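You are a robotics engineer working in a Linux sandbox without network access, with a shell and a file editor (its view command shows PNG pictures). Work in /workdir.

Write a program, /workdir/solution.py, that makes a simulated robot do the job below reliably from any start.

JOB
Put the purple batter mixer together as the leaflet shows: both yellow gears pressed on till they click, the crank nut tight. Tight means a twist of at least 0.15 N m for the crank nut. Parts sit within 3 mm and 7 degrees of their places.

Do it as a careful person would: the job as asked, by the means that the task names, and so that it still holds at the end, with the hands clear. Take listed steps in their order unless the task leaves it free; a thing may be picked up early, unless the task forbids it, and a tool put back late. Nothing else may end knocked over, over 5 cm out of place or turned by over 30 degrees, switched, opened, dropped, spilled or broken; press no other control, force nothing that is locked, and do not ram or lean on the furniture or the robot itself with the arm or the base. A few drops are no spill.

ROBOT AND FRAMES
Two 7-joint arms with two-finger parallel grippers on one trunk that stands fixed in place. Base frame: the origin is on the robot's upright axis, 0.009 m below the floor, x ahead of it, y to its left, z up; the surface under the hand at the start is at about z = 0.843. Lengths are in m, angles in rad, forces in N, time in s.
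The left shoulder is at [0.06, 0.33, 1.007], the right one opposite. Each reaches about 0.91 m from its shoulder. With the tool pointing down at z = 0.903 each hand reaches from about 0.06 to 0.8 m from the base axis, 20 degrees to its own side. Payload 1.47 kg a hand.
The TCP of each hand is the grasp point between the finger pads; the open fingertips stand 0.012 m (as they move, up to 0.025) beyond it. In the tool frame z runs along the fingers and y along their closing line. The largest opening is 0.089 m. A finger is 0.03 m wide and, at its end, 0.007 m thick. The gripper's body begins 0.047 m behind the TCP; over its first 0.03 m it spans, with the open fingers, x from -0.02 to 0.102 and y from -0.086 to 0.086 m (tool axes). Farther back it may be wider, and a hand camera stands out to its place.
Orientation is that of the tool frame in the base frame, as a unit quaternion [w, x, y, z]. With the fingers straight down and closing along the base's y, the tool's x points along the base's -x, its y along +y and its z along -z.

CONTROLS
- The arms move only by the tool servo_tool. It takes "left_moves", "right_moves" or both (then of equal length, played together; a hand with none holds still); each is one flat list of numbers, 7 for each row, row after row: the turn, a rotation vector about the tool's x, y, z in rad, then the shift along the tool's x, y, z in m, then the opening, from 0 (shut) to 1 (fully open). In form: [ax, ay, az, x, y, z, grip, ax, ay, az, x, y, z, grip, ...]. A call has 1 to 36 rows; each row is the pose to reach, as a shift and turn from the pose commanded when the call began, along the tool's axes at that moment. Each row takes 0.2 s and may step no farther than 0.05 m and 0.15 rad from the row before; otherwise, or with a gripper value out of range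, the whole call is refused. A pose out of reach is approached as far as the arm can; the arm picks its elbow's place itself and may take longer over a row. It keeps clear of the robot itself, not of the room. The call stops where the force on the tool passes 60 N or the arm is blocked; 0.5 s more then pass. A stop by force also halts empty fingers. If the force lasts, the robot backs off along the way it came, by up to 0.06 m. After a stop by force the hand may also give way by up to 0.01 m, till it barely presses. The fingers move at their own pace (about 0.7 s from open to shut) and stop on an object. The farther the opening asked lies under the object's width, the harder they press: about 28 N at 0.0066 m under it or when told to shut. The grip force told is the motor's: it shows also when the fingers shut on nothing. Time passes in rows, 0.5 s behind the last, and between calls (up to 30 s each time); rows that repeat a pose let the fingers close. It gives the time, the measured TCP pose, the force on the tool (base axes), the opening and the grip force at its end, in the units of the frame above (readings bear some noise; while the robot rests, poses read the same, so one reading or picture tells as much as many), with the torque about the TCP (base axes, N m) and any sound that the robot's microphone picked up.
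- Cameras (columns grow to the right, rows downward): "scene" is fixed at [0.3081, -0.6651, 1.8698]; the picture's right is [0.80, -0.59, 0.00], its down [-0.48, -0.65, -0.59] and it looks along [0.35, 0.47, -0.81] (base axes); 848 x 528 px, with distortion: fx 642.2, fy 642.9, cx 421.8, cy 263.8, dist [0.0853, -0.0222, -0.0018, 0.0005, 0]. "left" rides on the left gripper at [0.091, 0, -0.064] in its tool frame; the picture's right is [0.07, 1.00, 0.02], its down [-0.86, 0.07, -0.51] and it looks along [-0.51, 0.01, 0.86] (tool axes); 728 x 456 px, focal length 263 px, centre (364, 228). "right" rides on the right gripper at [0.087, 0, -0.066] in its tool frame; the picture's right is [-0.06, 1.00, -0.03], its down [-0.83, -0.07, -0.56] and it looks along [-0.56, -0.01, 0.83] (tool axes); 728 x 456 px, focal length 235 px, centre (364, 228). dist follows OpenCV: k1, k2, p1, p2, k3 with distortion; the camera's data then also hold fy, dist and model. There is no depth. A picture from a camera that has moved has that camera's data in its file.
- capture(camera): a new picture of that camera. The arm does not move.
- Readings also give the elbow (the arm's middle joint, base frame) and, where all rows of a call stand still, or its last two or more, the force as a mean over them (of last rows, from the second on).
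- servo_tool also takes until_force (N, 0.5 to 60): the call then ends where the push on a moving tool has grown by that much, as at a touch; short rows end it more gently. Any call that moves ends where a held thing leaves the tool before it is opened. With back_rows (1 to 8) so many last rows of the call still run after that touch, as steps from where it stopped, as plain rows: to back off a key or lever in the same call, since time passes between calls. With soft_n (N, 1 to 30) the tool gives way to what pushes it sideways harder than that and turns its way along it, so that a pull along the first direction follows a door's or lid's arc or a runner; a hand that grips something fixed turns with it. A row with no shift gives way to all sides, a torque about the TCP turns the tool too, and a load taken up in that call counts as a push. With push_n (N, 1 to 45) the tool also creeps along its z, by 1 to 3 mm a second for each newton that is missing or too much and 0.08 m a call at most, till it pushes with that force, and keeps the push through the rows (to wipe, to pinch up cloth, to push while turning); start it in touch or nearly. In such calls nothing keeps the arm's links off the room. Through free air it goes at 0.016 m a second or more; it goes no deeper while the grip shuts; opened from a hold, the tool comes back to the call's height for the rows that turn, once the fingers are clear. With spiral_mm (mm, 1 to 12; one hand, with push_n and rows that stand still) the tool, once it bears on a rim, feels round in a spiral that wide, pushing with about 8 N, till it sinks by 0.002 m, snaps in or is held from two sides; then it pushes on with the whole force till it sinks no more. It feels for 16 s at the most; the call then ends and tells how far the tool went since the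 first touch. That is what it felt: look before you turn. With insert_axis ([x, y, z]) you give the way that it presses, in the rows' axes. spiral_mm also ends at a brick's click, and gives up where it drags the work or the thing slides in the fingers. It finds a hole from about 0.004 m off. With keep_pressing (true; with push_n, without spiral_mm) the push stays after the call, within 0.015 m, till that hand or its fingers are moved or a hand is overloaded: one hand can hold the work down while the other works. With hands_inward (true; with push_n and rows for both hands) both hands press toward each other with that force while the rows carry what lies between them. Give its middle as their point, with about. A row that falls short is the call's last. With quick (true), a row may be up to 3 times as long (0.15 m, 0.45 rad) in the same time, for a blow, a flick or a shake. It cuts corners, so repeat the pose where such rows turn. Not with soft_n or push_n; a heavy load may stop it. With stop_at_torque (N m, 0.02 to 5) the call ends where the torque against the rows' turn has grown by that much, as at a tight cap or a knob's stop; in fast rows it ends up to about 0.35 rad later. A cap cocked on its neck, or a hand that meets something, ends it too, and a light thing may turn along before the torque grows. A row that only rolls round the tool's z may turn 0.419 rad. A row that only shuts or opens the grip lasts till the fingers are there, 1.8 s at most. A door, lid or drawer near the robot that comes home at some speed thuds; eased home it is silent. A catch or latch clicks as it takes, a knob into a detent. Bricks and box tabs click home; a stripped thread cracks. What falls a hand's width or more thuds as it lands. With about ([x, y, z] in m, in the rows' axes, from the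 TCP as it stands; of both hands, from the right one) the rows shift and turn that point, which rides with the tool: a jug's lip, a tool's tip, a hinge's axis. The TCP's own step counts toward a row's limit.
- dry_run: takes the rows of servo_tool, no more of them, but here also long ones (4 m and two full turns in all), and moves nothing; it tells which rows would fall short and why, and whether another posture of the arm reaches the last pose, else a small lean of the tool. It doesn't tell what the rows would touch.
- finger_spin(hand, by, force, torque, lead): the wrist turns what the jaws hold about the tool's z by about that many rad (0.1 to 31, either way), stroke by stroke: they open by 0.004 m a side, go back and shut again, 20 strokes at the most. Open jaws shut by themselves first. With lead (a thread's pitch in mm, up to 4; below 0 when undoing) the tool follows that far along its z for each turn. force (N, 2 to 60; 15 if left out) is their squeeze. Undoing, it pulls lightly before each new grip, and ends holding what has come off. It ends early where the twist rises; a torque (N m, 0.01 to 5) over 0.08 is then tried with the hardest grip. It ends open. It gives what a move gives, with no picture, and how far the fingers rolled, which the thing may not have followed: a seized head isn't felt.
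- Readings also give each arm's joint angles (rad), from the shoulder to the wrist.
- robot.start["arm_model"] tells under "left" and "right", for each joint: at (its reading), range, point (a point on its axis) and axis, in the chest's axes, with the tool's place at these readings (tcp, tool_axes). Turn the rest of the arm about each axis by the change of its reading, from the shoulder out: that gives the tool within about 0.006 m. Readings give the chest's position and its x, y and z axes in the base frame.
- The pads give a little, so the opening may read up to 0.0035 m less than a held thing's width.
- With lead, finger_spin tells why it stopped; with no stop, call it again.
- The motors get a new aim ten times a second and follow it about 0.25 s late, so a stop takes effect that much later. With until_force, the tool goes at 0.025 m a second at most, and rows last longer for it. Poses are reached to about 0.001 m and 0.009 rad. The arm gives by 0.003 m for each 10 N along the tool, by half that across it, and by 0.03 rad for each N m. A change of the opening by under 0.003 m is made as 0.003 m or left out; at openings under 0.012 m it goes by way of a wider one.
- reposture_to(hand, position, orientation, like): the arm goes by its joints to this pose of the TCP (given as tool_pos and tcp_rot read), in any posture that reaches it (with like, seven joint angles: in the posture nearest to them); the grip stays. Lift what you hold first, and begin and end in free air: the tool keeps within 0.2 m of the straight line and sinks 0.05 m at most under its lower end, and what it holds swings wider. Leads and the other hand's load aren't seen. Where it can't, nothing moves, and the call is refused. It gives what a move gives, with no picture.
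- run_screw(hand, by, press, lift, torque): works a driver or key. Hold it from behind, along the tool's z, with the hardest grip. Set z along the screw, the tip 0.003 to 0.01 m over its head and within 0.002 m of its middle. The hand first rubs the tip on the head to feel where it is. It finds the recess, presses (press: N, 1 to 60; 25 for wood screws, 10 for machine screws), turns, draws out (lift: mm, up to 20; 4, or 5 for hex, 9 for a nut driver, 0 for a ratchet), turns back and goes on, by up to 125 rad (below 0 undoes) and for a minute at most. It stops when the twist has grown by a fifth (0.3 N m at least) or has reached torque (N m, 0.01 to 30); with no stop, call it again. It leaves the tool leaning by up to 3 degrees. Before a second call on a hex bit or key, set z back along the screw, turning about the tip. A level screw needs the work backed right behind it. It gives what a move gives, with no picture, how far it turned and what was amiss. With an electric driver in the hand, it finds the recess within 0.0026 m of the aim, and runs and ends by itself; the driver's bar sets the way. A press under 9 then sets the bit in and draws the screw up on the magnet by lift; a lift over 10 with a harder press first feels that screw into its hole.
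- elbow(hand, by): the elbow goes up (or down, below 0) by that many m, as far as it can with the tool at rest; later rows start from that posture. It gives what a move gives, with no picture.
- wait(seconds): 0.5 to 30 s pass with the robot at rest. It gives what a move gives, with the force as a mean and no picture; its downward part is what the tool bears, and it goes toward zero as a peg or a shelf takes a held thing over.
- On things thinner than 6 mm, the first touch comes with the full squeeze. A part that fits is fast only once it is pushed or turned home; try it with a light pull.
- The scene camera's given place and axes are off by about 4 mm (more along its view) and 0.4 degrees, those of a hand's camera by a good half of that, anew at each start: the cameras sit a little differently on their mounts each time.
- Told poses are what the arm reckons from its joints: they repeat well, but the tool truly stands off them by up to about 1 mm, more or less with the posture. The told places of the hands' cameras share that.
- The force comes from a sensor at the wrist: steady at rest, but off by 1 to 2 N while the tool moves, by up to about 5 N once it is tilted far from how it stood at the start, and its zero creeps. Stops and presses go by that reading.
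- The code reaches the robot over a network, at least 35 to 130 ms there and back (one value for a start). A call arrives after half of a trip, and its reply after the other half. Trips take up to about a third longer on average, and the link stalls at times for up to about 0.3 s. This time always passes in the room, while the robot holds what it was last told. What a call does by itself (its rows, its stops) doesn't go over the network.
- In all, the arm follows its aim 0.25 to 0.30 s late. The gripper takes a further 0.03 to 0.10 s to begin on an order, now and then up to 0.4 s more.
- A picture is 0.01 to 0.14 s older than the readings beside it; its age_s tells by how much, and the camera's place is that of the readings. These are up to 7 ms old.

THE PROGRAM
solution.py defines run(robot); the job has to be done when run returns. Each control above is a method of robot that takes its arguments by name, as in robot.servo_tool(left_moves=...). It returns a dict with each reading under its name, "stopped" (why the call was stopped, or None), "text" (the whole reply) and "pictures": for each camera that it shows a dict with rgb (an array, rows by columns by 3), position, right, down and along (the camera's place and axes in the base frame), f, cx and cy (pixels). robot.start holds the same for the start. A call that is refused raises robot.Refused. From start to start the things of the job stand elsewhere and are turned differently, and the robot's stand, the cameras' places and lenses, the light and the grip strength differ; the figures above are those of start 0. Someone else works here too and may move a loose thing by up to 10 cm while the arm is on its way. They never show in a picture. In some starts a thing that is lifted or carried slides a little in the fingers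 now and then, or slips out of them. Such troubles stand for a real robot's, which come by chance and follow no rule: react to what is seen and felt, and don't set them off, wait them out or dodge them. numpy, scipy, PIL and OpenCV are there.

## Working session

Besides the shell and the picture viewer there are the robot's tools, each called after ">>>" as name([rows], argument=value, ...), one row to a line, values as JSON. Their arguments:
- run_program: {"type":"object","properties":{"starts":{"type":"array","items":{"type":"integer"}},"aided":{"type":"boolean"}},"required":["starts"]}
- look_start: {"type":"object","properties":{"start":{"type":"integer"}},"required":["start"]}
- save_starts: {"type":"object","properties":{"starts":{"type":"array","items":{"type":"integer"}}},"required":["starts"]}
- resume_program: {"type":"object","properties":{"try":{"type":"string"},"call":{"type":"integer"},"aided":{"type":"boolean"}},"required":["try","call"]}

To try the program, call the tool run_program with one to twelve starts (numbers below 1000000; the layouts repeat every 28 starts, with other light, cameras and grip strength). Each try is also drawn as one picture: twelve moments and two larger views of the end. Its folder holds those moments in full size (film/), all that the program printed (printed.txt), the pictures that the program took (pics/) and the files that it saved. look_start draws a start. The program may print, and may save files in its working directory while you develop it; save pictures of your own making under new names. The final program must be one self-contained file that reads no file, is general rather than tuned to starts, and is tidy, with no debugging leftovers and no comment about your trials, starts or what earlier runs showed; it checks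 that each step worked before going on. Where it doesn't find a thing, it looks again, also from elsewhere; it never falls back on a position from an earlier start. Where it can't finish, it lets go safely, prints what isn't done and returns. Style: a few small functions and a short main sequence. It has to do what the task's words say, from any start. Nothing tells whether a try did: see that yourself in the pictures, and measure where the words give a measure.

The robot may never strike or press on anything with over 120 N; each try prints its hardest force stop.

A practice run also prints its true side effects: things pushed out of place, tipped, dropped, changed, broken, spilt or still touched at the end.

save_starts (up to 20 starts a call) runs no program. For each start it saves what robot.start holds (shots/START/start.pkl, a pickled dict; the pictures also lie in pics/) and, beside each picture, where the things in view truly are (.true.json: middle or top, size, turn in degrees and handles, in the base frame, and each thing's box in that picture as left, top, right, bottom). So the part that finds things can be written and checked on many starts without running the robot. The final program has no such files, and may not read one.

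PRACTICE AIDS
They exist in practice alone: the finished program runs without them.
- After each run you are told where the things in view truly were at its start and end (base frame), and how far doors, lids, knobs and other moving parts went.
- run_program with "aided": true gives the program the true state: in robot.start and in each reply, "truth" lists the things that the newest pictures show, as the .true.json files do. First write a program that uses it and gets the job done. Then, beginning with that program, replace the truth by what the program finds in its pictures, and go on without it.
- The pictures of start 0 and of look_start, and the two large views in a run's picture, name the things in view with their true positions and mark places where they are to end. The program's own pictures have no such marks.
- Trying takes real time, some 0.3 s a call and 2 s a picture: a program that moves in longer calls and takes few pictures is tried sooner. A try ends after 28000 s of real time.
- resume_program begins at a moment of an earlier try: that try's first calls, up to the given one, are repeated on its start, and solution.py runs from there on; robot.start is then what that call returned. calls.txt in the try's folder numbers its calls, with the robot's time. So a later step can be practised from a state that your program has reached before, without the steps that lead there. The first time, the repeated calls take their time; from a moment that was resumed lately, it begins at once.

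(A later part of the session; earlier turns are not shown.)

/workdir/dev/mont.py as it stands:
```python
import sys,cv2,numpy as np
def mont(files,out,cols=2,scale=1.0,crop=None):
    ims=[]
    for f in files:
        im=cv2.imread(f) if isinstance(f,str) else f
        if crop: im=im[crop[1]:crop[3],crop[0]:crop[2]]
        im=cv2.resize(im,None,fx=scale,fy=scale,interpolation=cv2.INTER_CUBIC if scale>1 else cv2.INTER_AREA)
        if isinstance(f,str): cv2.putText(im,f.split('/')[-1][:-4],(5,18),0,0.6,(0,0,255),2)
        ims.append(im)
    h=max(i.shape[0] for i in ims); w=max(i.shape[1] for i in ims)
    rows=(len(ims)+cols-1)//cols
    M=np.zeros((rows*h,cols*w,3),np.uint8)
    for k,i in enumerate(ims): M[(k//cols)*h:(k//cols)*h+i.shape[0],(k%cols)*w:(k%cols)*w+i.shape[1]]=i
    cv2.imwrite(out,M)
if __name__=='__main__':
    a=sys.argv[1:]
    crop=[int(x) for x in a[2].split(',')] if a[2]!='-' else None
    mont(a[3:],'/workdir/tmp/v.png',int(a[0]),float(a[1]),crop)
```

View /workdir/tmp/v.png

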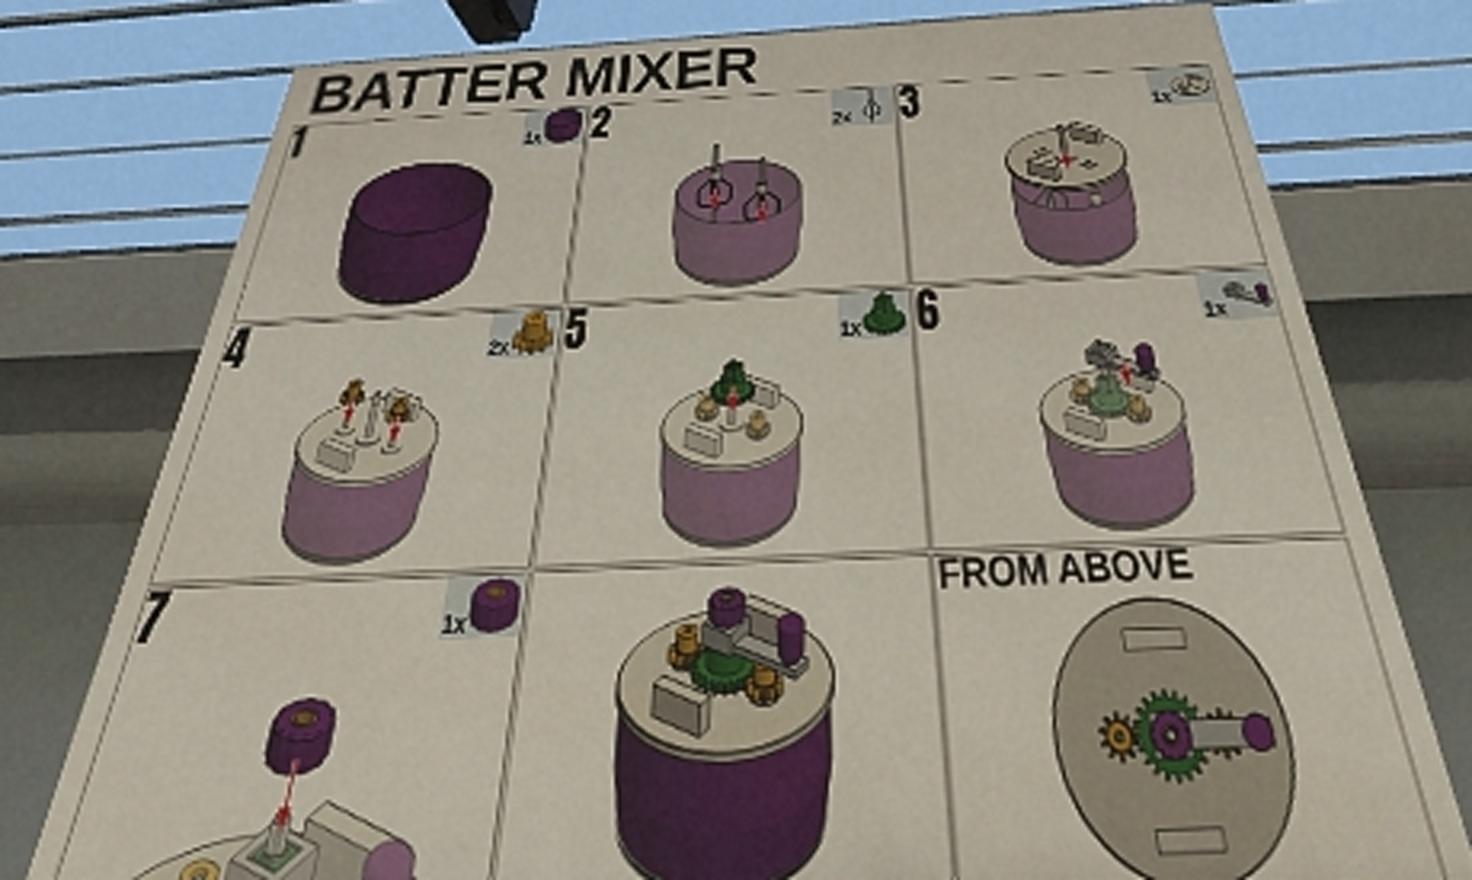

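```bash
cd /workdir && cat > dev/base1.py <<'E'
import numpy as np, cv2, pickle, os, time
from scipy.spatial.transform import Rotation as Rot
FLIP = np.diag([1., -1, -1])
def axes(pose):
    pose = np.asarray(pose, float)
    return Rot.from_euler('ZYX', pose[..., 3:6] * [1, -1, 1]).as_matrix() @ FLIP
def wrap(a): return (a + np.pi) % (2 * np.pi) - np.pi
SHOTS = []
class Arm:
    def __init__(s, robot, side):
        s.r, s.side, s.grip = robot, side, 1.0
        s.sign = 1 if side == 'left' else -1
        s.shoulder = np.array([0.06, 0.33 * s.sign, 1.007])
        s.take(robot.start if 'left_tool_pos' in robot.start else robot.wait(seconds=0.5))
        s.grip = 0.0 if s.rep[side + '_gripper_force'] > 5 else min(1, s.width / 0.0888)
    def bearing(s, p): return np.arctan2(p[1] - s.shoulder[1], p[0] - s.shoulder[0])
    def take(s, rep):
        s.rep = rep
        s.p = np.array(rep[s.side + '_tool_pos'])
        s.R = Rot.from_quat(rep[s.side + '_tcp_rot'], scalar_first=True).as_matrix()
        s.pose = np.r_[s.p, Rot.from_matrix(s.R @ FLIP).as_euler('ZYX') * [1, -1, 1]]
        s.f = np.array(rep[s.side + '_ft_force']); s.width = rep[s.side + '_grip_width']
        s.tq = np.array(rep[s.side + '_wrist_torque']); s.q = rep[s.side + '_joint angles']
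        return rep
    def rows(s, rows, **kw):
        return s.take(s.r.servo_tool(**{s.side + '_moves': [float(x) for r in rows for x in r]}, **kw))
    def unwound(s, pose):
        pose = np.array(pose, float); b = s.bearing(pose)
        pose[3] = b + wrap(pose[3] - b); return pose
    def go(s, pose, grip=None, step=0.04, astep=0.13, hold=0, **kw):
        if grip is not None: s.grip = grip
        b = s.unwound(pose)
        while True:
            a = s.unwound(s.pose)
            n = max(1, int(np.ceil(max(np.linalg.norm((b - a)[:3]) / step, np.abs((b - a)[3:]).sum() / astep))))
            P = a + np.r_[np.arange(1, n + 1) / n, np.ones(hold)][:, None] * (b - a)
            rows = np.c_[Rot.from_matrix(s.R.T @ axes(P)).as_rotvec(), (P[:, :3] - s.p) @ s.R, np.full(len(P), s.grip)]
            rep = s.rows(rows[:36], **kw)
            if len(rows) <= 36 or rep['stopped'] or 'out of reach' in rep['text']: return rep
    def exact(s, pose, **kw):
        s.go(pose, **kw); return s.go(pose)
    def by(s, d, **kw): return s.go(s.pose + np.r_[d, np.zeros(6 - len(d))], **kw)
    def jaws(s, width):
        s.grip = width / 0.089
        return s.rows([[0] * 6 + [s.grip]] * 3)
    def snap(s, tag='', cam=None):
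        rep = s.r.capture(camera=cam or s.side)
        pic = dict(rep['pictures'][cam or s.side], cam=cam or s.side, p=s.p, R=s.R, tag=tag, width=s.width, truth=rep.get('truth'))
        SHOTS.append(pic)
        return pic
    def say(s, tag=''):
        extra = [l for l in s.rep['text'].split('\n') if not l.startswith(('left_', 'right_', 'chest', 't:')) and 'joints allow' not in l]
        print(tag, s.side[0], np.round(s.pose, 4).tolist(), 'F', s.f.tolist(), 'T', s.tq.tolist(), 'w', s.width, s.rep[s.side + '_gripper_force'], s.rep['stopped'] or '', extra or '')
def dump(): pickle.dump(SHOTS, open('shots.pkl', 'wb'))
def run(robot):
    try: main(robot)
    finally: dump()
E
cat > dev/e2.py <<'E'
def main(robot):
    arms = [Arm(robot, 'left'), Arm(robot, 'right')]
    tr = robot.start.get('truth')
    hi = max(a.p[2] for a in arms) + 0.04
    table = [t for t in tr if t['name'] == 'mixer bowl'][0]['foot_top_z'][0] if tr else hi - 0.35
    for a in arms:
        SHOTS.append(dict(robot.start['pictures'][a.side], cam=a.side, p=a.p, R=a.R, tag='start', width=a.width, truth=tr))
    for a in arms:
        a.go(np.r_[a.p[:2], hi, a.pose[3:]])
        home = [0.40, 0.45 * a.sign, hi, 0, 0.6, 0]
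        a.take(robot.reposture_to(hand=a.side, position=home[:3], orientation=Rot.from_matrix(axes(home)).as_quat(scalar_first=True).tolist(), like=[0, -0.5, 0, 1.0, 0, 1.0, 0]))
        print(a.q, end=' ')
    arms[0].snap('scene', 'scene')
    for a in arms:
        for x, y, yaw in [(0.42, 0.42, 0), (0.60, 0.45, 0), (0.77, 0.40, 0), (0.76, 0.12, 0), (0.60, 0.15, 0), (0.42, 0.12, 0)]:
            a.go([x, y * a.sign, table + 0.29, yaw, 0.7, 0])
            if 'reach' in a.rep['text'] or a.rep['stopped']: a.say()
            a.snap('survey')
        a.go([0.40, 0.45 * a.sign, hi, 0, 0.6, 0])
        print(a.q, end=' ')
E
cat dev/base1.py dev/e2.py > solution.py
```

```text
(no output)
```

>>> run_program(starts=[2,16,21], aided=true)

```text
start 2: the program ran to its end; ended at 36 s after 31 calls; force stops 0; side effects: none; picture: runs/004_start2/film.png
truly, at the start (base frame, m): 
truly, at the end (base frame, m): mixer bowl middle [0.706, -0.089, 0.686], turned -25.0 degrees; wire beater middle [0.659, 0.295, 0.66], turned 90.0 degrees; wire beater middle [0.575, -0.017, 0.66], turned 9.0 degrees; mixer lid middle [0.6, -0.395, 0.676], turned 91.0 degrees; drive gear middle [0.441, 0.203, 0.664], turned 2.0 degrees; mixer crank middle [0.712, 0.101, 0.662], turned -104.0 degrees; small gear middle [0.591, 0.175, 0.655], turned 21.0 degrees; small gear middle [0.589, -0.13, 0.655], turned -64.0 degrees; crank nut middle [0.435, -0.098, 0.654], turned 72.0 degrees
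[-1.026, -0.915, 0.454, 2.705, 0.908, 0.958, -1.068] [-1.028, -0.918, 0.457, 2.705, 0.906, 0.96, -1.063] [0.415, -1.121, -0.742, 2.719, -0.759, 0.852, 0.171] [0.422, -1.117, -0.742, 2.716, -0.768, 0.855, 0.182]

start 16: the program ran to its end; ended at 39 s after 31 calls; force stops 0; side effects: none; picture: runs/004_start16/film.png
truly, at the start (base frame, m): mixer bowl middle [0.38, 0.176, 0.704], turned -170.0 degrees; wire beater middle [0.595, 0.498, 0.674], turned 97.0 degrees; wire beater middle [0.512, 0.25, 0.674], turned -88.0 degrees; mixer lid middle [0.386, -0.116, 0.692], turned 38.0 degrees; drive gear middle [0.342, 0.343, 0.678], turned -71.0 degrees; mixer crank middle [0.646, 0.039, 0.676], turned 102.0 degrees; small gear middle [0.409, 0.321, 0.668], turned -109.0 degrees; small gear middle [0.359, 0.054, 0.668], turned -23.0 degrees; crank nut middle [0.512, 0.05, 0.666], turned -93.0 degrees; beater holder middle [0.51, 0.395, 0.673], turned -77.0 degrees; tall jar middle [0.623, -0.133, 0.75], turned -109.0 degrees; flour cup middle [0.633, 0.367, 0.711], turned 142.0 degrees
truly, at the end (base frame, m): mixer bowl middle [0.38, 0.176, 0.704], turned -170.0 degrees; wire beater middle [0.595, 0.498, 0.674], turned 97.0 degrees; wire beater middle [0.512, 0.25, 0.674], turned -88.0 degrees; mixer lid middle [0.386, -0.116, 0.692], turned 38.0 degrees; drive gear middle [0.342, 0.343, 0.678], turned -71.0 degrees; mixer crank middle [0.646, 0.039, 0.676], turned 102.0 degrees; small gear middle [0.409, 0.321, 0.668], turned -109.0 degrees; small gear middle [0.359, 0.054, 0.668], turned -23.0 degrees; crank nut middle [0.512, 0.05, 0.666], turned -93.0 degrees; beater holder middle [0.51, 0.395, 0.673], turned -77.0 degrees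; flour cup middle [0.633, 0.367, 0.711], turned 142.0 degrees
[-1.056, -0.929, 0.412, 2.595, 0.827, 1.07, -1.007] [-1.054, -0.929, 0.407, 2.595, 0.829, 1.07, -1.007] [0.607, -1.232, -0.719, 2.592, -0.834, 1.079, 0.288] [0.614, -1.239, -0.73, 2.59, -0.841, 1.086, 0.286]

start 21: the program ran to its end; ended at 36 s after 31 calls; force stops 0; side effects: none; picture: runs/004_start21/film.png
truly, at the start (base frame, m): mixer bowl middle [0.584, 0.1, 0.892], turned 82.0 degrees; wire beater middle [0.551, 0.37, 0.916], turned -93.0 degrees; wire beater middle [0.672, 0.335, 0.904], turned 173.0 degrees; mixer lid middle [0.465, -0.202, 0.88], turned 31.0 degrees; drive gear middle [0.664, 0.21, 0.865], turned -58.0 degrees; mixer crank middle [0.733, 0.079, 0.863], turned -71.0 degrees; small gear middle [0.456, 0.124, 0.855], turned 165.0 degrees; small gear middle [0.438, -0.04, 0.855], turned -83.0 degrees; crank nut middle [0.726, -0.328, 0.853], turned 23.0 degrees; plastic bottle middle [0.695, -0.165, 0.944], turned 61.0 degrees; beater holder middle [0.554, 0.363, 0.86], turned -127.0 degrees; tumbler middle [0.442, -0.44, 0.892], turned -88.0 degrees
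truly, at the end (base frame, m): mixer bowl middle [0.584, 0.1, 0.892], turned 82.0 degrees; wire beater middle [0.551, 0.37, 0.916], turned -93.0 degrees; wire beater middle [0.672, 0.335, 0.904], turned 173.0 degrees; mixer lid middle [0.465, -0.202, 0.88], turned 31.0 degrees; drive gear middle [0.664, 0.21, 0.865], turned -58.0 degrees; mixer crank middle [0.733, 0.079, 0.863], turned -71.0 degrees; small gear middle [0.456, 0.124, 0.855], turned 165.0 degrees; small gear middle [0.438, -0.04, 0.855], turned -83.0 degrees; crank nut middle [0.726, -0.328, 0.853], turned 23.0 degrees; tumbler middle [0.442, -0.44, 0.892], turned -88.0 degrees; beater holder middle [0.554, 0.363, 0.86], turned -127.0 degrees
[-1.087, -0.817, 0.3, 2.182, 0.667, 1.344, -0.848] [-1.093, -0.819, 0.304, 2.183, 0.67, 1.347, -0.853] [-0.161, -0.782, -0.194, 2.225, 0.063, 1.121, -0.351] [-0.152, -0.787, -0.195, 2.229, 0.056, 1.115, -0.347]
```

```bash
cd /workdir; ls runs; df -h . | tail -1; free -g | head -2
```

```text
003_start0
004_start16
004_start2
004_start21
/dev/vda        252G  1.7G   80G   2% /
               total        used        free      shared  buff/cache   available
Mem:               3           0           3           0           0           3
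```

```bash
cd /workdir; python3 dev/mont.py 3 0.8 - $(ls runs/004_start16/pics/*.png | grep -v -E "000_|scene")
```

```text
(no output)
```

View /workdir/tmp/v.png

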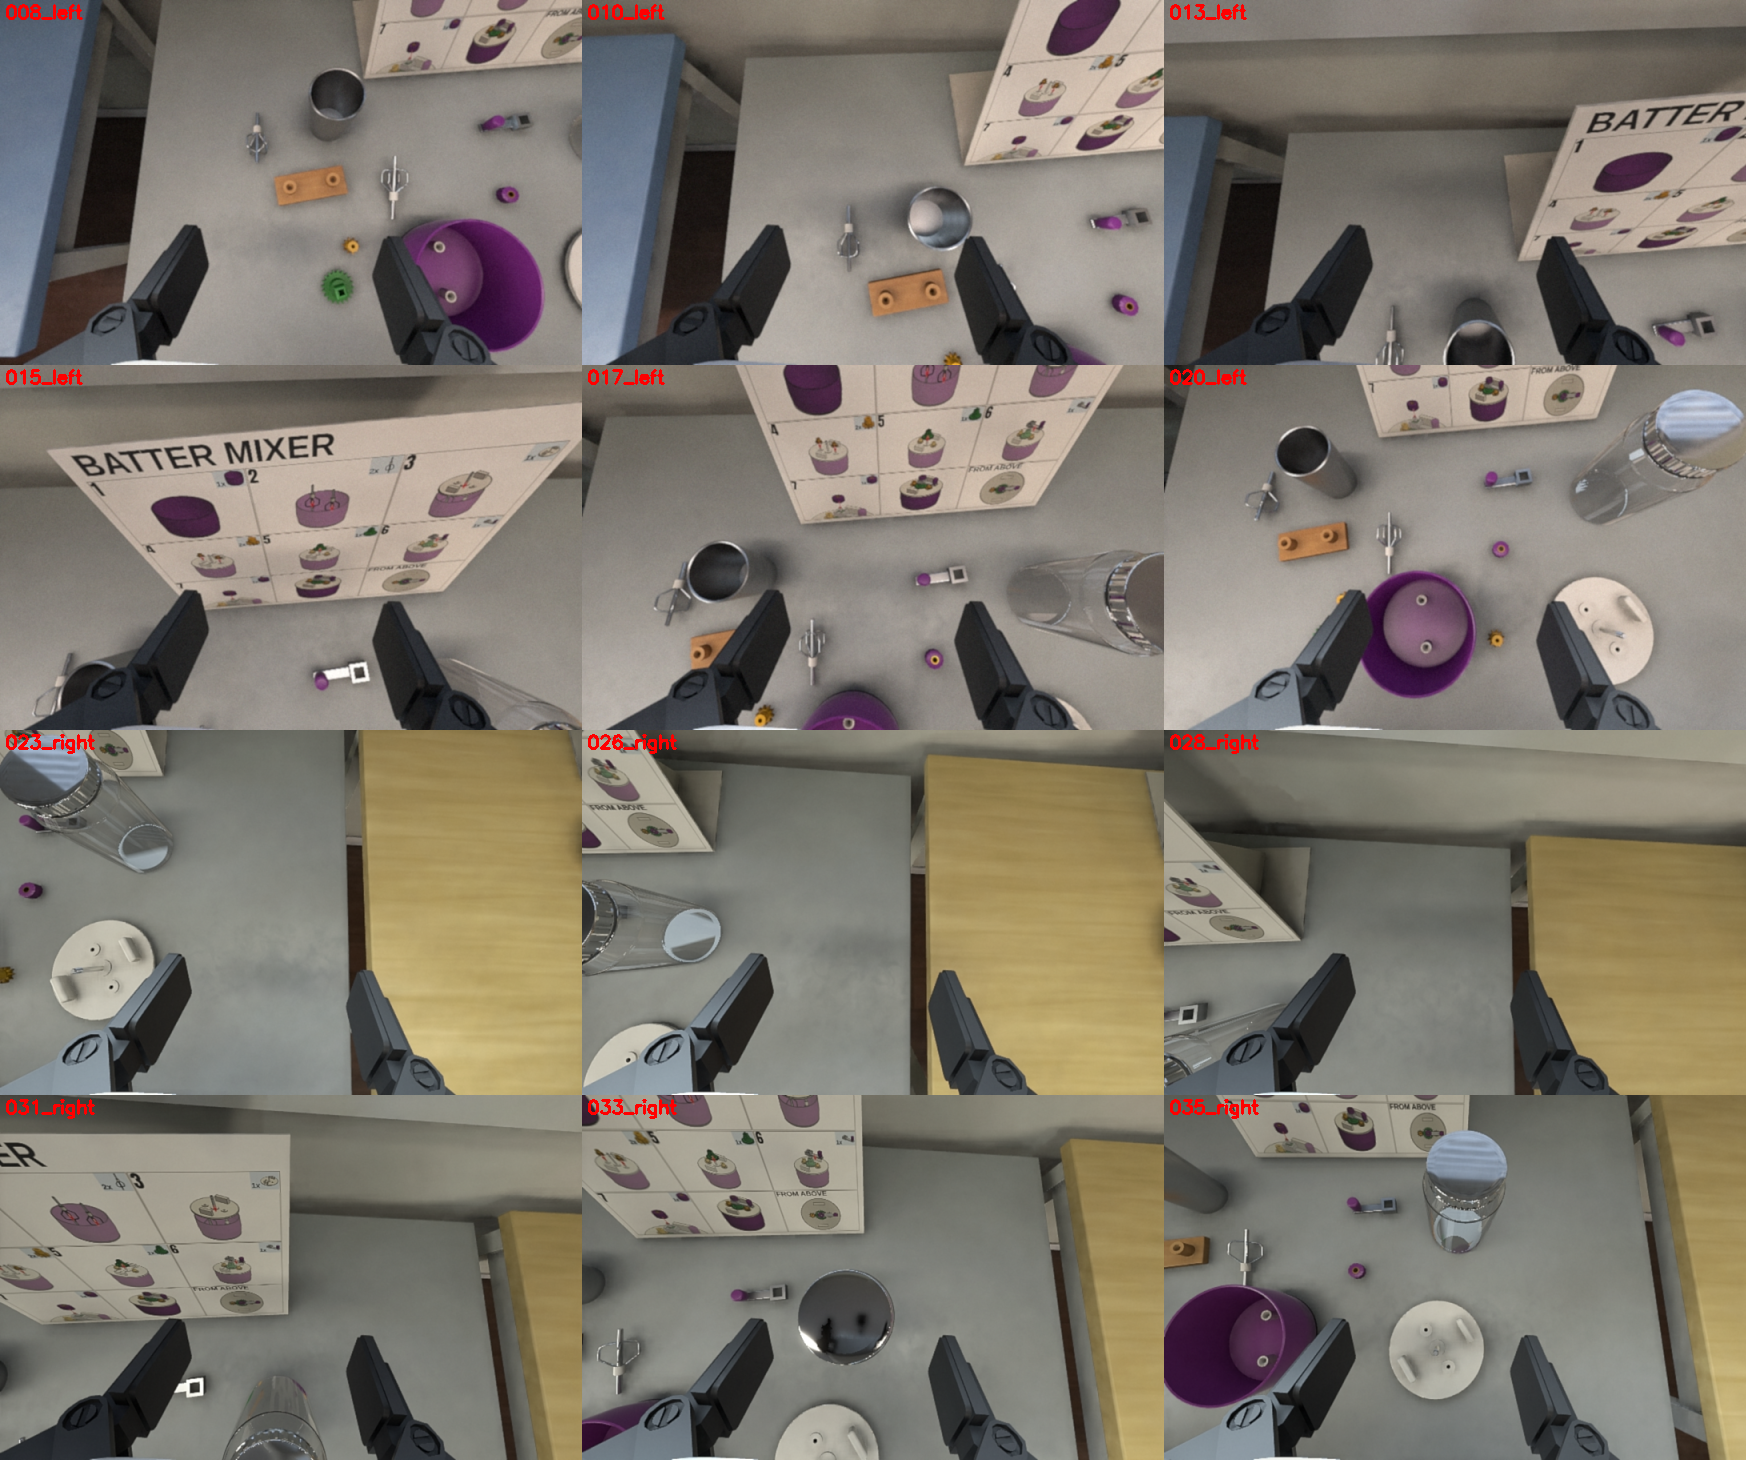

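```bash
cd /workdir && cat > dev/e2.py <<'E'
def main(robot):
    arms = [Arm(robot, 'left'), Arm(robot, 'right')]
    tr = robot.start.get('truth')
    hi = max(a.p[2] for a in arms) + 0.03
    for a in arms:
        SHOTS.append(dict(robot.start['pictures'][a.side], cam=a.side, p=a.p, R=a.R, tag='start', width=a.width, truth=tr))
    for a in arms:
        a.go(np.r_[a.p[:2], hi, a.pose[3:]])
        a.go(np.r_[0.42, 0.25 * a.sign, hi, a.pose[3:]])
    for a in arms:
        a.go([0.42, 0.25 * a.sign, hi, 0, 0.6, 0])
        a.snap('high')
    arms[0].snap('scene', 'scene')
    bowl = [t for s in SHOTS for t in s['truth'] or [] if t['name'] == 'mixer bowl'][0]
    table = bowl['foot_top_z'][0]
    for a in arms: a.go([0.35, 0.5 * a.sign, table + 0.3, 0, 0.3, 0])
    for a in arms:
        for x, y, lean in [(0.32, 0.36, 0.5), (0.48, 0.44, 0.6), (0.66, 0.36, 0.6), (0.66, 0.12, 0.6), (0.48, 0.07, 0.6), (0.32, 0.12, 0.5)]:
            a.go([x, y * a.sign, table + 0.29, 0, lean, 0])
            if 'reach' in a.rep['text'] or a.rep['stopped']: a.say()
            a.snap('survey')
        c = np.array(bowl['centre']); b = a.bearing(c)
        if np.linalg.norm(c[:2] - a.shoulder[:2]) < 0.64:
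            a.go([c[0], c[1], table + 0.25, b, 0, 0])
            for dy, lean in ((-2.1, 0), (2.1, 0), (0, 0), (0, 0.5)):
                a.go([c[0], c[1], table + 0.19, b + dy, lean, 0], hold=2)
                a.snap('bowl')
                if 'reach' in a.rep['text'] or a.rep['stopped']: a.say()
            a.by([0, 0, 0.1])
        a.go([0.35, 0.5 * a.sign, table + 0.3, 0, 0.3, 0])
E
cat dev/base1.py dev/e2.py > solution.py
```

```text
(no output)
```

>>> run_program(starts=[0,1,2,3,4,5,6,7,8,9,10,11], aided=true)

```text
start 0: the program ran to its end; ended at 97 s after 57 calls; force stops 0; side effects: none; picture: runs/005_start0/film.png
truly, at the start (base frame, m): mixer bowl middle [0.537, -0.092, 0.89], turned -98.0 degrees; wire beater middle [0.753, 0.279, 0.901], turned -132.0 degrees; wire beater middle [0.674, 0.199, 0.901], turned -123.0 degrees; mixer lid middle [0.763, -0.507, 0.878], turned 47.0 degrees; drive gear middle [0.718, -0.084, 0.863], turned 23.0 degrees; mixer crank middle [0.771, -0.322, 0.861], turned 83.0 degrees; small gear middle [0.57, 0.132, 0.853], turned -53.0 degrees; small gear middle [0.681, -0.178, 0.853], turned 22.0 degrees; crank nut middle [0.486, 0.103, 0.851], turned -93.0 degrees; flour cup middle [0.49, -0.362, 0.895], turned -137.0 degrees; beater holder middle [0.672, 0.025, 0.858], turned -95.0 degrees
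truly, at the end (base frame, m): mixer bowl middle [0.537, -0.092, 0.89], turned -98.0 degrees; wire beater middle [0.753, 0.279, 0.901], turned -132.0 degrees; wire beater middle [0.674, 0.199, 0.901], turned -123.0 degrees; mixer lid middle [0.763, -0.507, 0.878], turned 47.0 degrees; drive gear middle [0.718, -0.084, 0.863], turned 23.0 degrees; mixer crank middle [0.771, -0.322, 0.861], turned 83.0 degrees; small gear middle [0.57, 0.132, 0.853], turned -53.0 degrees; small gear middle [0.681, -0.178, 0.853], turned 22.0 degrees; crank nut middle [0.486, 0.103, 0.851], turned -93.0 degrees; flour cup middle [0.49, -0.362, 0.895], turned -137.0 degrees

start 1: the program ran to its end; ended at 103 s after 57 calls; force stops 0; side effects: none; picture: runs/005_start1/film.png
truly, at the start (base frame, m): mixer bowl middle [0.524, -0.106, 0.828], turned -8.0 degrees; wire beater middle [0.787, 0.191, 0.839], turned 111.0 degrees; wire beater middle [0.627, 0.261, 0.839], turned 69.0 degrees; mixer lid middle [0.578, -0.32, 0.815], turned 94.0 degrees; drive gear middle [0.534, 0.161, 0.801], turned -79.0 degrees; mixer crank middle [0.746, -0.276, 0.799], turned 50.0 degrees; small gear middle [0.659, -0.083, 0.791], turned -65.0 degrees; small gear middle [0.514, 0.031, 0.791], turned 77.0 degrees; crank nut middle [0.924, -0.292, 0.789], turned -36.0 degrees; beater holder middle [0.656, 0.109, 0.796], turned -90.0 degrees
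truly, at the end (base frame, m): mixer bowl middle [0.524, -0.106, 0.828], turned -8.0 degrees; wire beater middle [0.787, 0.191, 0.839], turned 111.0 degrees; wire beater middle [0.627, 0.261, 0.839], turned 69.0 degrees; mixer lid middle [0.578, -0.32, 0.815], turned 94.0 degrees; drive gear middle [0.534, 0.161, 0.801], turned -79.0 degrees; mixer crank middle [0.746, -0.276, 0.799], turned 50.0 degrees; small gear middle [0.659, -0.083, 0.791], turned -65.0 degrees; small gear middle [0.514, 0.031, 0.791], turned 77.0 degrees; crank nut middle [0.924, -0.292, 0.789], turned -36.0 degrees; pepper mill middle [0.654, 0.468, 0.907], turned -36.0 degrees; sugar shaker middle [0.698, -0.53, 0.846], turned -108.0 degrees

start 2: the program crashed; ended at 17 s after 9 calls; force stops 0; side effects: none; picture: runs/005_start2/film.png
truly, at the start (base frame, m): 
truly, at the end (base frame, m): 
Traceback (most recent call last):
  File "solution.py", line 56, in run
    try: main(robot)
         ~~~~^^^^^^^
  File "solution.py", line 71, in main
    bowl = [t for s in SHOTS for t in s['truth'] or [] if t['name'] == 'mixer bowl'][0]
           ~~~~~~~~~~~~~~~~~~~~~~~~~~~~~~~~~~~~~~~~~~~~~~~~~~~~~~~~~~~~~~~~~~~~~~~~~^^^
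IndexError: list index out of range

start 3: the program ran to its end; ended at 100 s after 57 calls; force stops 0; side effects: none; picture: runs/005_start3/film.png
truly, at the start (base frame, m): mixer bowl middle [0.469, 0.003, 0.682], turned 35.0 degrees; wire beater middle [0.739, -0.046, 0.656], turned 138.0 degrees; wire beater middle [0.748, 0.153, 0.656], turned 15.0 degrees; mixer lid middle [0.422, -0.199, 0.671], turned -93.0 degrees; drive gear middle [0.704, 0.357, 0.658], turned 89.0 degrees; mixer crank middle [0.704, -0.24, 0.657], turned 27.0 degrees; small gear middle [0.653, 0.008, 0.65], turned 162.0 degrees; small gear middle [0.762, 0.253, 0.65], turned -52.0 degrees; crank nut middle [0.777, -0.328, 0.648], turned 67.0 degrees; beater holder middle [0.578, 0.163, 0.654], turned -74.0 degrees; tall jar middle [0.487, -0.477, 0.727], turned 175.0 degrees
truly, at the end (base frame, m): mixer bowl middle [0.469, 0.003, 0.682], turned 35.0 degrees; wire beater middle [0.739, -0.046, 0.656], turned 138.0 degrees; wire beater middle [0.748, 0.153, 0.656], turned 15.0 degrees; mixer lid middle [0.422, -0.199, 0.671], turned -93.0 degrees; drive gear middle [0.704, 0.357, 0.658], turned 89.0 degrees; mixer crank middle [0.704, -0.24, 0.657], turned 27.0 degrees; small gear middle [0.653, 0.008, 0.65], turned 162.0 degrees; small gear middle [0.762, 0.253, 0.65], turned -52.0 degrees; crank nut middle [0.777, -0.328, 0.648], turned 67.0 degrees; tall jar middle [0.487, -0.477, 0.727], turned 175.0 degrees; plastic beaker middle [0.672, -0.509, 0.707], turned -162.0 degrees

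start 4: the program ran to its end; ended at 79 s after 47 calls; force stops 0; side effects: none; picture: runs/005_start4/film.png
truly, at the start (base frame, m): mixer bowl middle [0.575, -0.101, 0.685], turned 143.0 degrees; wire beater middle [0.468, 0.077, 0.659], turned 49.0 degrees; wire beater middle [0.725, 0.228, 0.659], turned 78.0 degrees; mixer lid middle [0.485, -0.336, 0.675], turned -154.0 degrees; drive gear middle [0.409, -0.015, 0.662], turned -41.0 degrees; mixer crank middle [0.691, -0.307, 0.66], turned -84.0 degrees; small gear middle [0.45, -0.194, 0.654], turned -133.0 degrees; small gear middle [0.667, -0.437, 0.654], turned 147.0 degrees; crank nut middle [0.663, 0.061, 0.652], turned 137.0 degrees; beater holder middle [0.613, 0.13, 0.658], turned -103.0 degrees; plastic beaker middle [0.577, 0.354, 0.709], turned 129.0 degrees; plastic bottle middle [0.542, -0.551, 0.735], turned -4.0 degrees; flour cup middle [0.407, -0.576, 0.692], turned 43.0 degrees; batter mixer leaflet middle [0.858, -0.037, 0.755], turned -91.0 degrees
truly, at the end (base frame, m): mixer bowl middle [0.575, -0.101, 0.685], turned 143.0 degrees; wire beater middle [0.468, 0.077, 0.659], turned 49.0 degrees; wire beater middle [0.725, 0.228, 0.659], turned 78.0 degrees; mixer lid middle [0.485, -0.336, 0.675], turned -154.0 degrees; drive gear middle [0.409, -0.015, 0.662], turned -41.0 degrees; mixer crank middle [0.691, -0.307, 0.66], turned -84.0 degrees; small gear middle [0.45, -0.194, 0.654], turned -133.0 degrees; small gear middle [0.667, -0.437, 0.654], turned 147.0 degrees; crank nut middle [0.663, 0.061, 0.652], turned 137.0 degrees; flour cup middle [0.407, -0.576, 0.692], turned 43.0 degrees; plastic bottle middle [0.542, -0.551, 0.735], turned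 -4.0 degrees; plastic beaker middle [0.577, 0.354, 0.709], turned 129.0 degrees
 r [0.3247, -0.3836, 0.9371, 0.0022, 0.4623, -0.0005] F [-0.3, 0.5, 0.2] T [-0.06, -0.04, -0.04] w 0.0888 0.1  ["right hand out of reach, approached as far as the arm can: row 4 (row 4: the arm would meet the robot's body; short by 0.024 m and 0.035 rad)"]

start 5: the program ran to its end; ended at 51 s after 37 calls; force stops 0; side effects: none; picture: runs/005_start5/film.png
truly, at the start (base frame, m): mixer bowl middle [0.628, -0.032, 0.766], turned -77.0 degrees; wire beater middle [0.467, 0.199, 0.735], turned 75.0 degrees; wire beater middle [0.591, 0.386, 0.735], turned -125.0 degrees; mixer lid middle [0.641, -0.298, 0.754], turned -144.0 degrees; drive gear middle [0.547, 0.089, 0.74], turned -67.0 degrees; mixer crank middle [0.771, -0.095, 0.738], turned -104.0 degrees; small gear middle [0.471, 0.038, 0.731], turned -80.0 degrees; small gear middle [0.77, -0.165, 0.731], turned -122.0 degrees; crank nut middle [0.413, 0.105, 0.729], turned -103.0 degrees; beater holder middle [0.584, 0.223, 0.735], turned -49.0 degrees
truly, at the end (base frame, m): mixer bowl middle [0.628, -0.032, 0.766], turned -77.0 degrees; wire beater middle [0.467, 0.199, 0.735], turned 75.0 degrees; wire beater middle [0.591, 0.386, 0.735], turned -125.0 degrees; mixer lid middle [0.641, -0.298, 0.754], turned -144.0 degrees; drive gear middle [0.547, 0.089, 0.74], turned -67.0 degrees; mixer crank middle [0.771, -0.095, 0.738], turned -104.0 degrees; small gear middle [0.471, 0.038, 0.731], turned -80.0 degrees; small gear middle [0.77, -0.165, 0.731], turned -122.0 degrees; crank nut middle [0.413, 0.105, 0.729], turned -103.0 degrees; coffee crock middle [0.534, -0.503, 0.805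], turned 98.0 degrees

start 6: the program ran to its end; ended at 78 s after 47 calls; force stops 0; side effects: none; picture: runs/005_start6/film.png
truly, at the start (base frame, m): mixer bowl middle [0.633, -0.132, 0.793], turned 73.0 degrees; wire beater middle [0.54, 0.086, 0.757], turned -114.0 degrees; wire beater middle [0.615, -0.031, 0.757], turned 143.0 degrees; mixer lid middle [0.432, -0.284, 0.78], turned -100.0 degrees; drive gear middle [0.743, 0.161, 0.765], turned 29.0 degrees; mixer crank middle [0.674, -0.289, 0.763], turned 121.0 degrees; small gear middle [0.573, -0.281, 0.754], turned -38.0 degrees; small gear middle [0.667, 0.179, 0.754], turned 9.0 degrees; crank nut middle [0.774, -0.114, 0.752], turned -79.0 degrees; beater holder middle [0.612, 0.092, 0.76], turned -79.0 degrees; stoneware beaker middle [0.573, -0.422, 0.79], turned 169.0 degrees; coffee crock middle [0.775, 0.348, 0.823], turned -153.0 degrees
truly, at the end (base frame, m): mixer bowl middle [0.633, -0.132, 0.793], turned 73.0 degrees; wire beater middle [0.54, 0.086, 0.757], turned -114.0 degrees; wire beater middle [0.615, -0.031, 0.757], turned 143.0 degrees; mixer lid middle [0.432, -0.284, 0.78], turned -100.0 degrees; mixer crank middle [0.674, -0.289, 0.763], turned 121.0 degrees; small gear middle [0.573, -0.281, 0.754], turned -38.0 degrees; crank nut middle [0.774, -0.114, 0.752], turned -79.0 degrees; stoneware beaker middle [0.573, -0.422, 0.79], turned 169.0 degrees

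start 7: the program crashed; ended at 17 s after 9 calls; force stops 0; side effects: none; picture: runs/005_start7/film.png
truly, at the start (base frame, m): 
truly, at the end (base frame, m): 
Traceback (most recent call last):
  File "solution.py", line 56, in run
    try: main(robot)
         ~~~~^^^^^^^
  File "solution.py", line 71, in main
    bowl = [t for s in SHOTS for t in s['truth'] or [] if t['name'] == 'mixer bowl'][0]
           ~~~~~~~~~~~~~~~~~~~~~~~~~~~~~~~~~~~~~~~~~~~~~~~~~~~~~~~~~~~~~~~~~~~~~~~~~^^^
IndexError: list index out of range

start 8: the program ran to its end; ended at 76 s after 47 calls; force stops 0; side effects: none; picture: runs/005_start8/film.png
truly, at the start (base frame, m): mixer bowl middle [0.576, 0.069, 0.763], turned 135.0 degrees; wire beater middle [0.615, 0.388, 0.733], turned -114.0 degrees; wire beater middle [0.749, 0.307, 0.733], turned -60.0 degrees; mixer lid middle [0.488, -0.165, 0.752], turned -39.0 degrees; drive gear middle [0.714, 0.109, 0.738], turned -103.0 degrees; mixer crank middle [0.43, 0.261, 0.736], turned -24.0 degrees; small gear middle [0.693, -0.281, 0.729], turned 22.0 degrees; small gear middle [0.436, 0.103, 0.729], turned -173.0 degrees; crank nut middle [0.485, 0.208, 0.727], turned 131.0 degrees; beater holder middle [0.648, 0.269, 0.734], turned -42.0 degrees
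truly, at the end (base frame, m): mixer bowl middle [0.576, 0.069, 0.763], turned 135.0 degrees; wire beater middle [0.615, 0.388, 0.733], turned -114.0 degrees; wire beater middle [0.749, 0.307, 0.733], turned -60.0 degrees; mixer lid middle [0.488, -0.165, 0.752], turned -39.0 degrees; drive gear middle [0.714, 0.109, 0.738], turned -103.0 degrees; mixer crank middle [0.43, 0.261, 0.736], turned -24.0 degrees; small gear middle [0.693, -0.281, 0.729], turned 22.0 degrees; small gear middle [0.436, 0.103, 0.729], turned -173.0 degrees; crank nut middle [0.485, 0.208, 0.727], turned 131.0 degrees

start 9: the program ran to its end; ended at 102 s after 57 calls; force stops 0; side effects: none; picture: runs/005_start9/film.png
truly, at the start (base frame, m): mixer bowl middle [0.53, -0.043, 0.825], turned -7.0 degrees; wire beater middle [0.785, -0.041, 0.836], turned -31.0 degrees; wire beater middle [0.816, 0.055, 0.836], turned -121.0 degrees; mixer lid middle [0.557, -0.228, 0.813], turned -178.0 degrees; drive gear middle [0.612, 0.307, 0.798], turned 102.0 degrees; mixer crank middle [0.675, -0.442, 0.797], turned -55.0 degrees; small gear middle [0.522, 0.17, 0.789], turned 121.0 degrees; small gear middle [0.704, -0.184, 0.789], turned -64.0 degrees; crank nut middle [0.515, 0.221, 0.787], turned 7.0 degrees; beater holder middle [0.615, 0.15, 0.794], turned -138.0 degrees
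truly, at the end (base frame, m): mixer bowl middle [0.53, -0.043, 0.825], turned -7.0 degrees; wire beater middle [0.785, -0.041, 0.836], turned -31.0 degrees; wire beater middle [0.816, 0.055, 0.836], turned -121.0 degrees; mixer lid middle [0.557, -0.228, 0.813], turned -178.0 degrees; drive gear middle [0.612, 0.307, 0.798], turned 102.0 degrees; mixer crank middle [0.675, -0.442, 0.797], turned -55.0 degrees; small gear middle [0.522, 0.17, 0.789], turned 121.0 degrees; small gear middle [0.704, -0.184, 0.789], turned -64.0 degrees; crank nut middle [0.515, 0.221, 0.787], turned 7.0 degrees; pepper mill middle [0.567, -0.565, 0.905], turned 21.0 degrees

start 10: the program ran to its end; ended at 54 s after 37 calls; force stops 0; side effects: none; picture: runs/005_start10/film.png
truly, at the start (base frame, m): mixer bowl middle [0.691, -0.034, 0.817], turned 13.0 degrees; wire beater middle [0.568, 0.273, 0.828], turned -88.0 degrees; wire beater middle [0.485, -0.048, 0.828], turned -180.0 degrees; mixer lid middle [0.399, -0.217, 0.804], turned 3.0 degrees; drive gear middle [0.493, 0.037, 0.789], turned -159.0 degrees; mixer crank middle [0.641, -0.239, 0.787], turned 38.0 degrees; small gear middle [0.782, -0.181, 0.779], turned -162.0 degrees; small gear middle [0.762, 0.221, 0.779], turned -72.0 degrees; crank nut middle [0.708, 0.145, 0.777], turned 103.0 degrees; beater holder middle [0.573, 0.103, 0.784], turned -38.0 degrees; tall jar middle [0.464, -0.474, 0.861], turned -132.0 degrees
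truly, at the end (base frame, m): mixer bowl middle [0.691, -0.034, 0.817], turned 13.0 degrees; wire beater middle [0.568, 0.273, 0.828], turned -88.0 degrees; wire beater middle [0.485, -0.048, 0.828], turned -180.0 degrees; mixer lid middle [0.399, -0.217, 0.804], turned 3.0 degrees; drive gear middle [0.493, 0.037, 0.789], turned -159.0 degrees; mixer crank middle [0.641, -0.239, 0.787], turned 38.0 degrees; small gear middle [0.782, -0.181, 0.779], turned -162.0 degrees; small gear middle [0.762, 0.221, 0.779], turned -72.0 degrees; crank nut middle [0.708, 0.145, 0.777], turned 103.0 degrees; tall jar middle [0.464, -0.474, 0.861], turned -132.0 degrees

start 11: the program ran to its end; ended at 77 s after 47 calls; force stops 0; side effects: none; picture: runs/005_start11/film.png
truly, at the start (base frame, m): mixer bowl middle [0.642, -0.095, 0.846], turned -163.0 degrees; wire beater middle [0.544, 0.014, 0.857], turned 158.0 degrees; wire beater middle [0.607, 0.258, 0.857], turned 122.0 degrees; mixer lid middle [0.397, -0.176, 0.834], turned -133.0 degrees; drive gear middle [0.373, 0.157, 0.82], turned -101.0 degrees; mixer crank middle [0.689, -0.379, 0.818], turned 14.0 degrees; small gear middle [0.741, 0.236, 0.81], turned 150.0 degrees; small gear middle [0.711, -0.218, 0.81], turned -123.0 degrees; crank nut middle [0.537, 0.121, 0.809], turned 178.0 degrees; coffee crock middle [0.572, 0.443, 0.88], turned -38.0 degrees; beater holder middle [0.416, 0.007, 0.815], turned -4.0 degrees; pepper mill middle [0.512, -0.421, 0.912], turned -165.0 degrees
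truly, at the end (base frame, m): mixer bowl middle [0.642, -0.095, 0.846], turned -163.0 degrees; wire beater middle [0.544, 0.014, 0.857], turned 158.0 degrees; wire beater middle [0.607, 0.258, 0.857], turned 122.0 degrees; mixer lid middle [0.397, -0.176, 0.834], turned -133.0 degrees; drive gear middle [0.373, 0.157, 0.82], turned -101.0 degrees; mixer crank middle [0.689, -0.379, 0.818], turned 14.0 degrees; small gear middle [0.741, 0.236, 0.81], turned 150.0 degrees; small gear middle [0.711, -0.218, 0.81], turned -123.0 degrees; crank nut middle [0.537, 0.121, 0.809], turned 178.0 degrees; pepper mill middle [0.512, -0.421, 0.912], turned -165.0 degrees; coffee crock middle [0.572, 0.443, 0.88], turned -38.0 degrees
```

```bash
cd /workdir
mkdir -p src && cat > src/10_view.py <<'E'
# ---------------------------------------------------------------- pictures

class View:
    """A picture with its camera. `error` is the camera's mounting error (shift, turn), shared by its views."""

    def __init__(self, picture, error, hidden=()):
        self.data, self.error = picture, error
        rgb = picture["rgb"].astype(np.float32)
        self.open = np.ones(rgb.shape[:2], np.uint8)
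        for corners in hidden:
            cv2.fillConvexPoly(self.open, cv2.convexHull(self.project(corners).astype(np.int32)), 0)
        shown = rgb[::4, ::4][self.open[::4, ::4] > 0]
        grey = shown[np.ptp(shown, axis=1) < 0.3 * shown.mean(1)]
        rgb *= 0.45 / np.median(grey if len(grey) > 200 else shown.mean(1), axis=0)
        self.lab = cv2.cvtColor(cv2.GaussianBlur(np.minimum(rgb, 1), (0, 0), 0.7), cv2.COLOR_RGB2Lab)

    def frame(self):
        told = np.array([self.data[k] for k in ("right", "down", "along")])
        return self.data["position"] + self.error[:3] @ told, cv2.Rodrigues(self.error[3:])[0] @ told

    def project(self, points):
        centre, frame = self.frame()
        d, local = self.data, (points - centre) @ frame.T
        depth = np.maximum(local[..., 2], 0.004)
        x, y = np.clip(local[..., 0] / depth, -30, 30), np.clip(local[..., 1] / depth, -30, 30)
        if "dist" in d:
            k1, k2, p1, p2, k3 = d["dist"]
            r = np.minimum(x * x + y * y, 1.5)
            gain = 1 + r * (k1 + r * (k2 + r * k3)) + 2 * (p1 * y + p2 * x)
            x, y = x * gain + p2 * r, y * gain + p1 * r
        return np.stack([d["cx"] - CO + d["f"] * x, d["cy"] - CO + d.get("fy", d["f"]) * y], -1)

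    def ray(self, pixel):
        d = self.data
        lens = np.array([[d["f"], 0, d["cx"] - CO], [0, d.get("fy", d["f"]), d["cy"] - CO], [0, 0, 1]])
        flat = cv2.undistortPoints(np.float64([[pixel]]), lens, np.float64(d.get("dist", np.zeros(5)))).ravel()
        return unit(np.r_[flat, 1] @ self.frame()[1])


def sample(image, pixels):
    """Bilinear values of an image at an array of pixels; zero outside it."""
    flat = pixels.reshape(-1, 2).astype(np.float32)
    grid = np.resize(flat, (len(flat) // 1000 + 1, 1000, 2))
    values = cv2.remap(image, grid, None, cv2.INTER_LINEAR)
    return values.reshape(-1, *image.shape[2:])[:len(flat)].reshape(pixels.shape[:-1] + image.shape[2:])
E
cat > dev/h.py <<'E'
import numpy as np, cv2, pickle, glob, json, sys, time
from scipy.spatial.transform import Rotation as Rot
from scipy import ndimage
sys.path.insert(0,'/workdir/dev')
from mont import mont
np.set_printoptions(precision=4, suppress=True, linewidth=170)
CO=0.5
def unit(v): return v/np.linalg.norm(v,axis=-1,keepdims=True)
def truth(s):
    th={}
    for n in (s%28, s%28+28):
        for f in glob.glob(f'/workdir/shots/{n}/pics/*.true.json'):
            for t in json.load(open(f))['things']:
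                th[(t['name'],round(t['centre'][0],1),round(t['centre'][1],2))]=t
    T={}
    for t in th.values(): T.setdefault(t['name'],[]).append(t)
    return T
E
cat > tmp/t1.py <<'E'
exec(open('dev/h.py').read()); exec(open('src/10_view.py').read())
for s in (0,1,3,4,5,6,8,9,10,11):
    S=pickle.load(open(f'runs/005_start{s}/shots.pkl','rb')); T=truth(s)
    V=[View(p,np.zeros(6)) for p in S if p['tag']=='survey']
    out=[]
    for name,r,dz in (('small gear',.005,.01),('beater holder',.015,-.003),('drive gear',.018,-.012),('crank nut',.009,.008),('mixer lid',.065,-.02),('mixer bowl',.02,-.04)):
        for t in T.get(name,[])[:1]:
            vals=[]
            for v in V:
                a=np.arange(12)/12*6.28
                P=np.array(t['centre'])+np.c_[r*np.cos(a),r*np.sin(a),a*0+dz]
                uv=v.project(P)
                if (uv[:,1]<280).all() and (uv>0).all() and (uv[:,0]<720).all(): vals.append(np.median(sample(v.lab,uv),0))
            out.append(name[-6:]+str(np.round(np.median(vals,0)).astype(int)) if vals else '-')
    print(s,*out)
E
python3 tmp/t1.py; python3 dev/mont.py 2 1.0 - $(ls runs/005_start9/pics/*.png | grep left | tail -4)
```

```text
0 l gear[59  6 34] holder[51 12 26] e gear[ 34 -23  19] nk nut[ 40  19 -13] er lid[71  2  2] r bowl[ 28  26 -17]
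1 l gear[52  4 39] holder[45  9 24] e gear[ 32 -22  17] nk nut[ 23  20 -15] er lid[67  1  1] r bowl[ 27  25 -17]
3 l gear[51  4 40] holder[49  9 27] e gear[ 30 -21  16] nk nut[ 28  24 -16] er lid[64  6 -5] r bowl[ 22  23 -15]
4 l gear[53  5 38] holder[44 12 26] e gear[ 35 -20  16] nk nut[ 28  23 -14] er lid[65  3  2] r bowl[ 21  25 -17]
5 l gear[57  1 42] holder[51  8 28] e gear[ 34 -25  18] nk nut[ 35  28 -15] er lid[72  0  3] r bowl[ 20  25 -16]
6 l gear[54  2 48] holder[52  8 30] e gear[ 31 -22  14] nk nut[ 30  29 -16] er lid[74  8  1] r bowl[ 28  28 -17]
8 l gear[50  5 28] holder[51 11 25] e gear[ 31 -21  16] nk nut[ 39  21 -13] er lid[82  2  3] r bowl[ 24  26 -18]
9 l gear[63  4 52] holder[57 13 32] e gear[ 37 -26  20] nk nut[ 40  29 -15] er lid[78  3  5] r bowl[ 26  29 -16]
10 l gear[55  3 40] holder[54  9 29] e gear[ 38 -24  17] nk nut[ 31  24 -15] er lid[91  1  0] r bowl[ 24  26 -17]
11 l gear[49  6 44] holder[53 11 25] e gear[ 42 -21  19] nk nut[ 37  22 -13] er lid[79  1  3] r bowl[ 23  25 -18]
```

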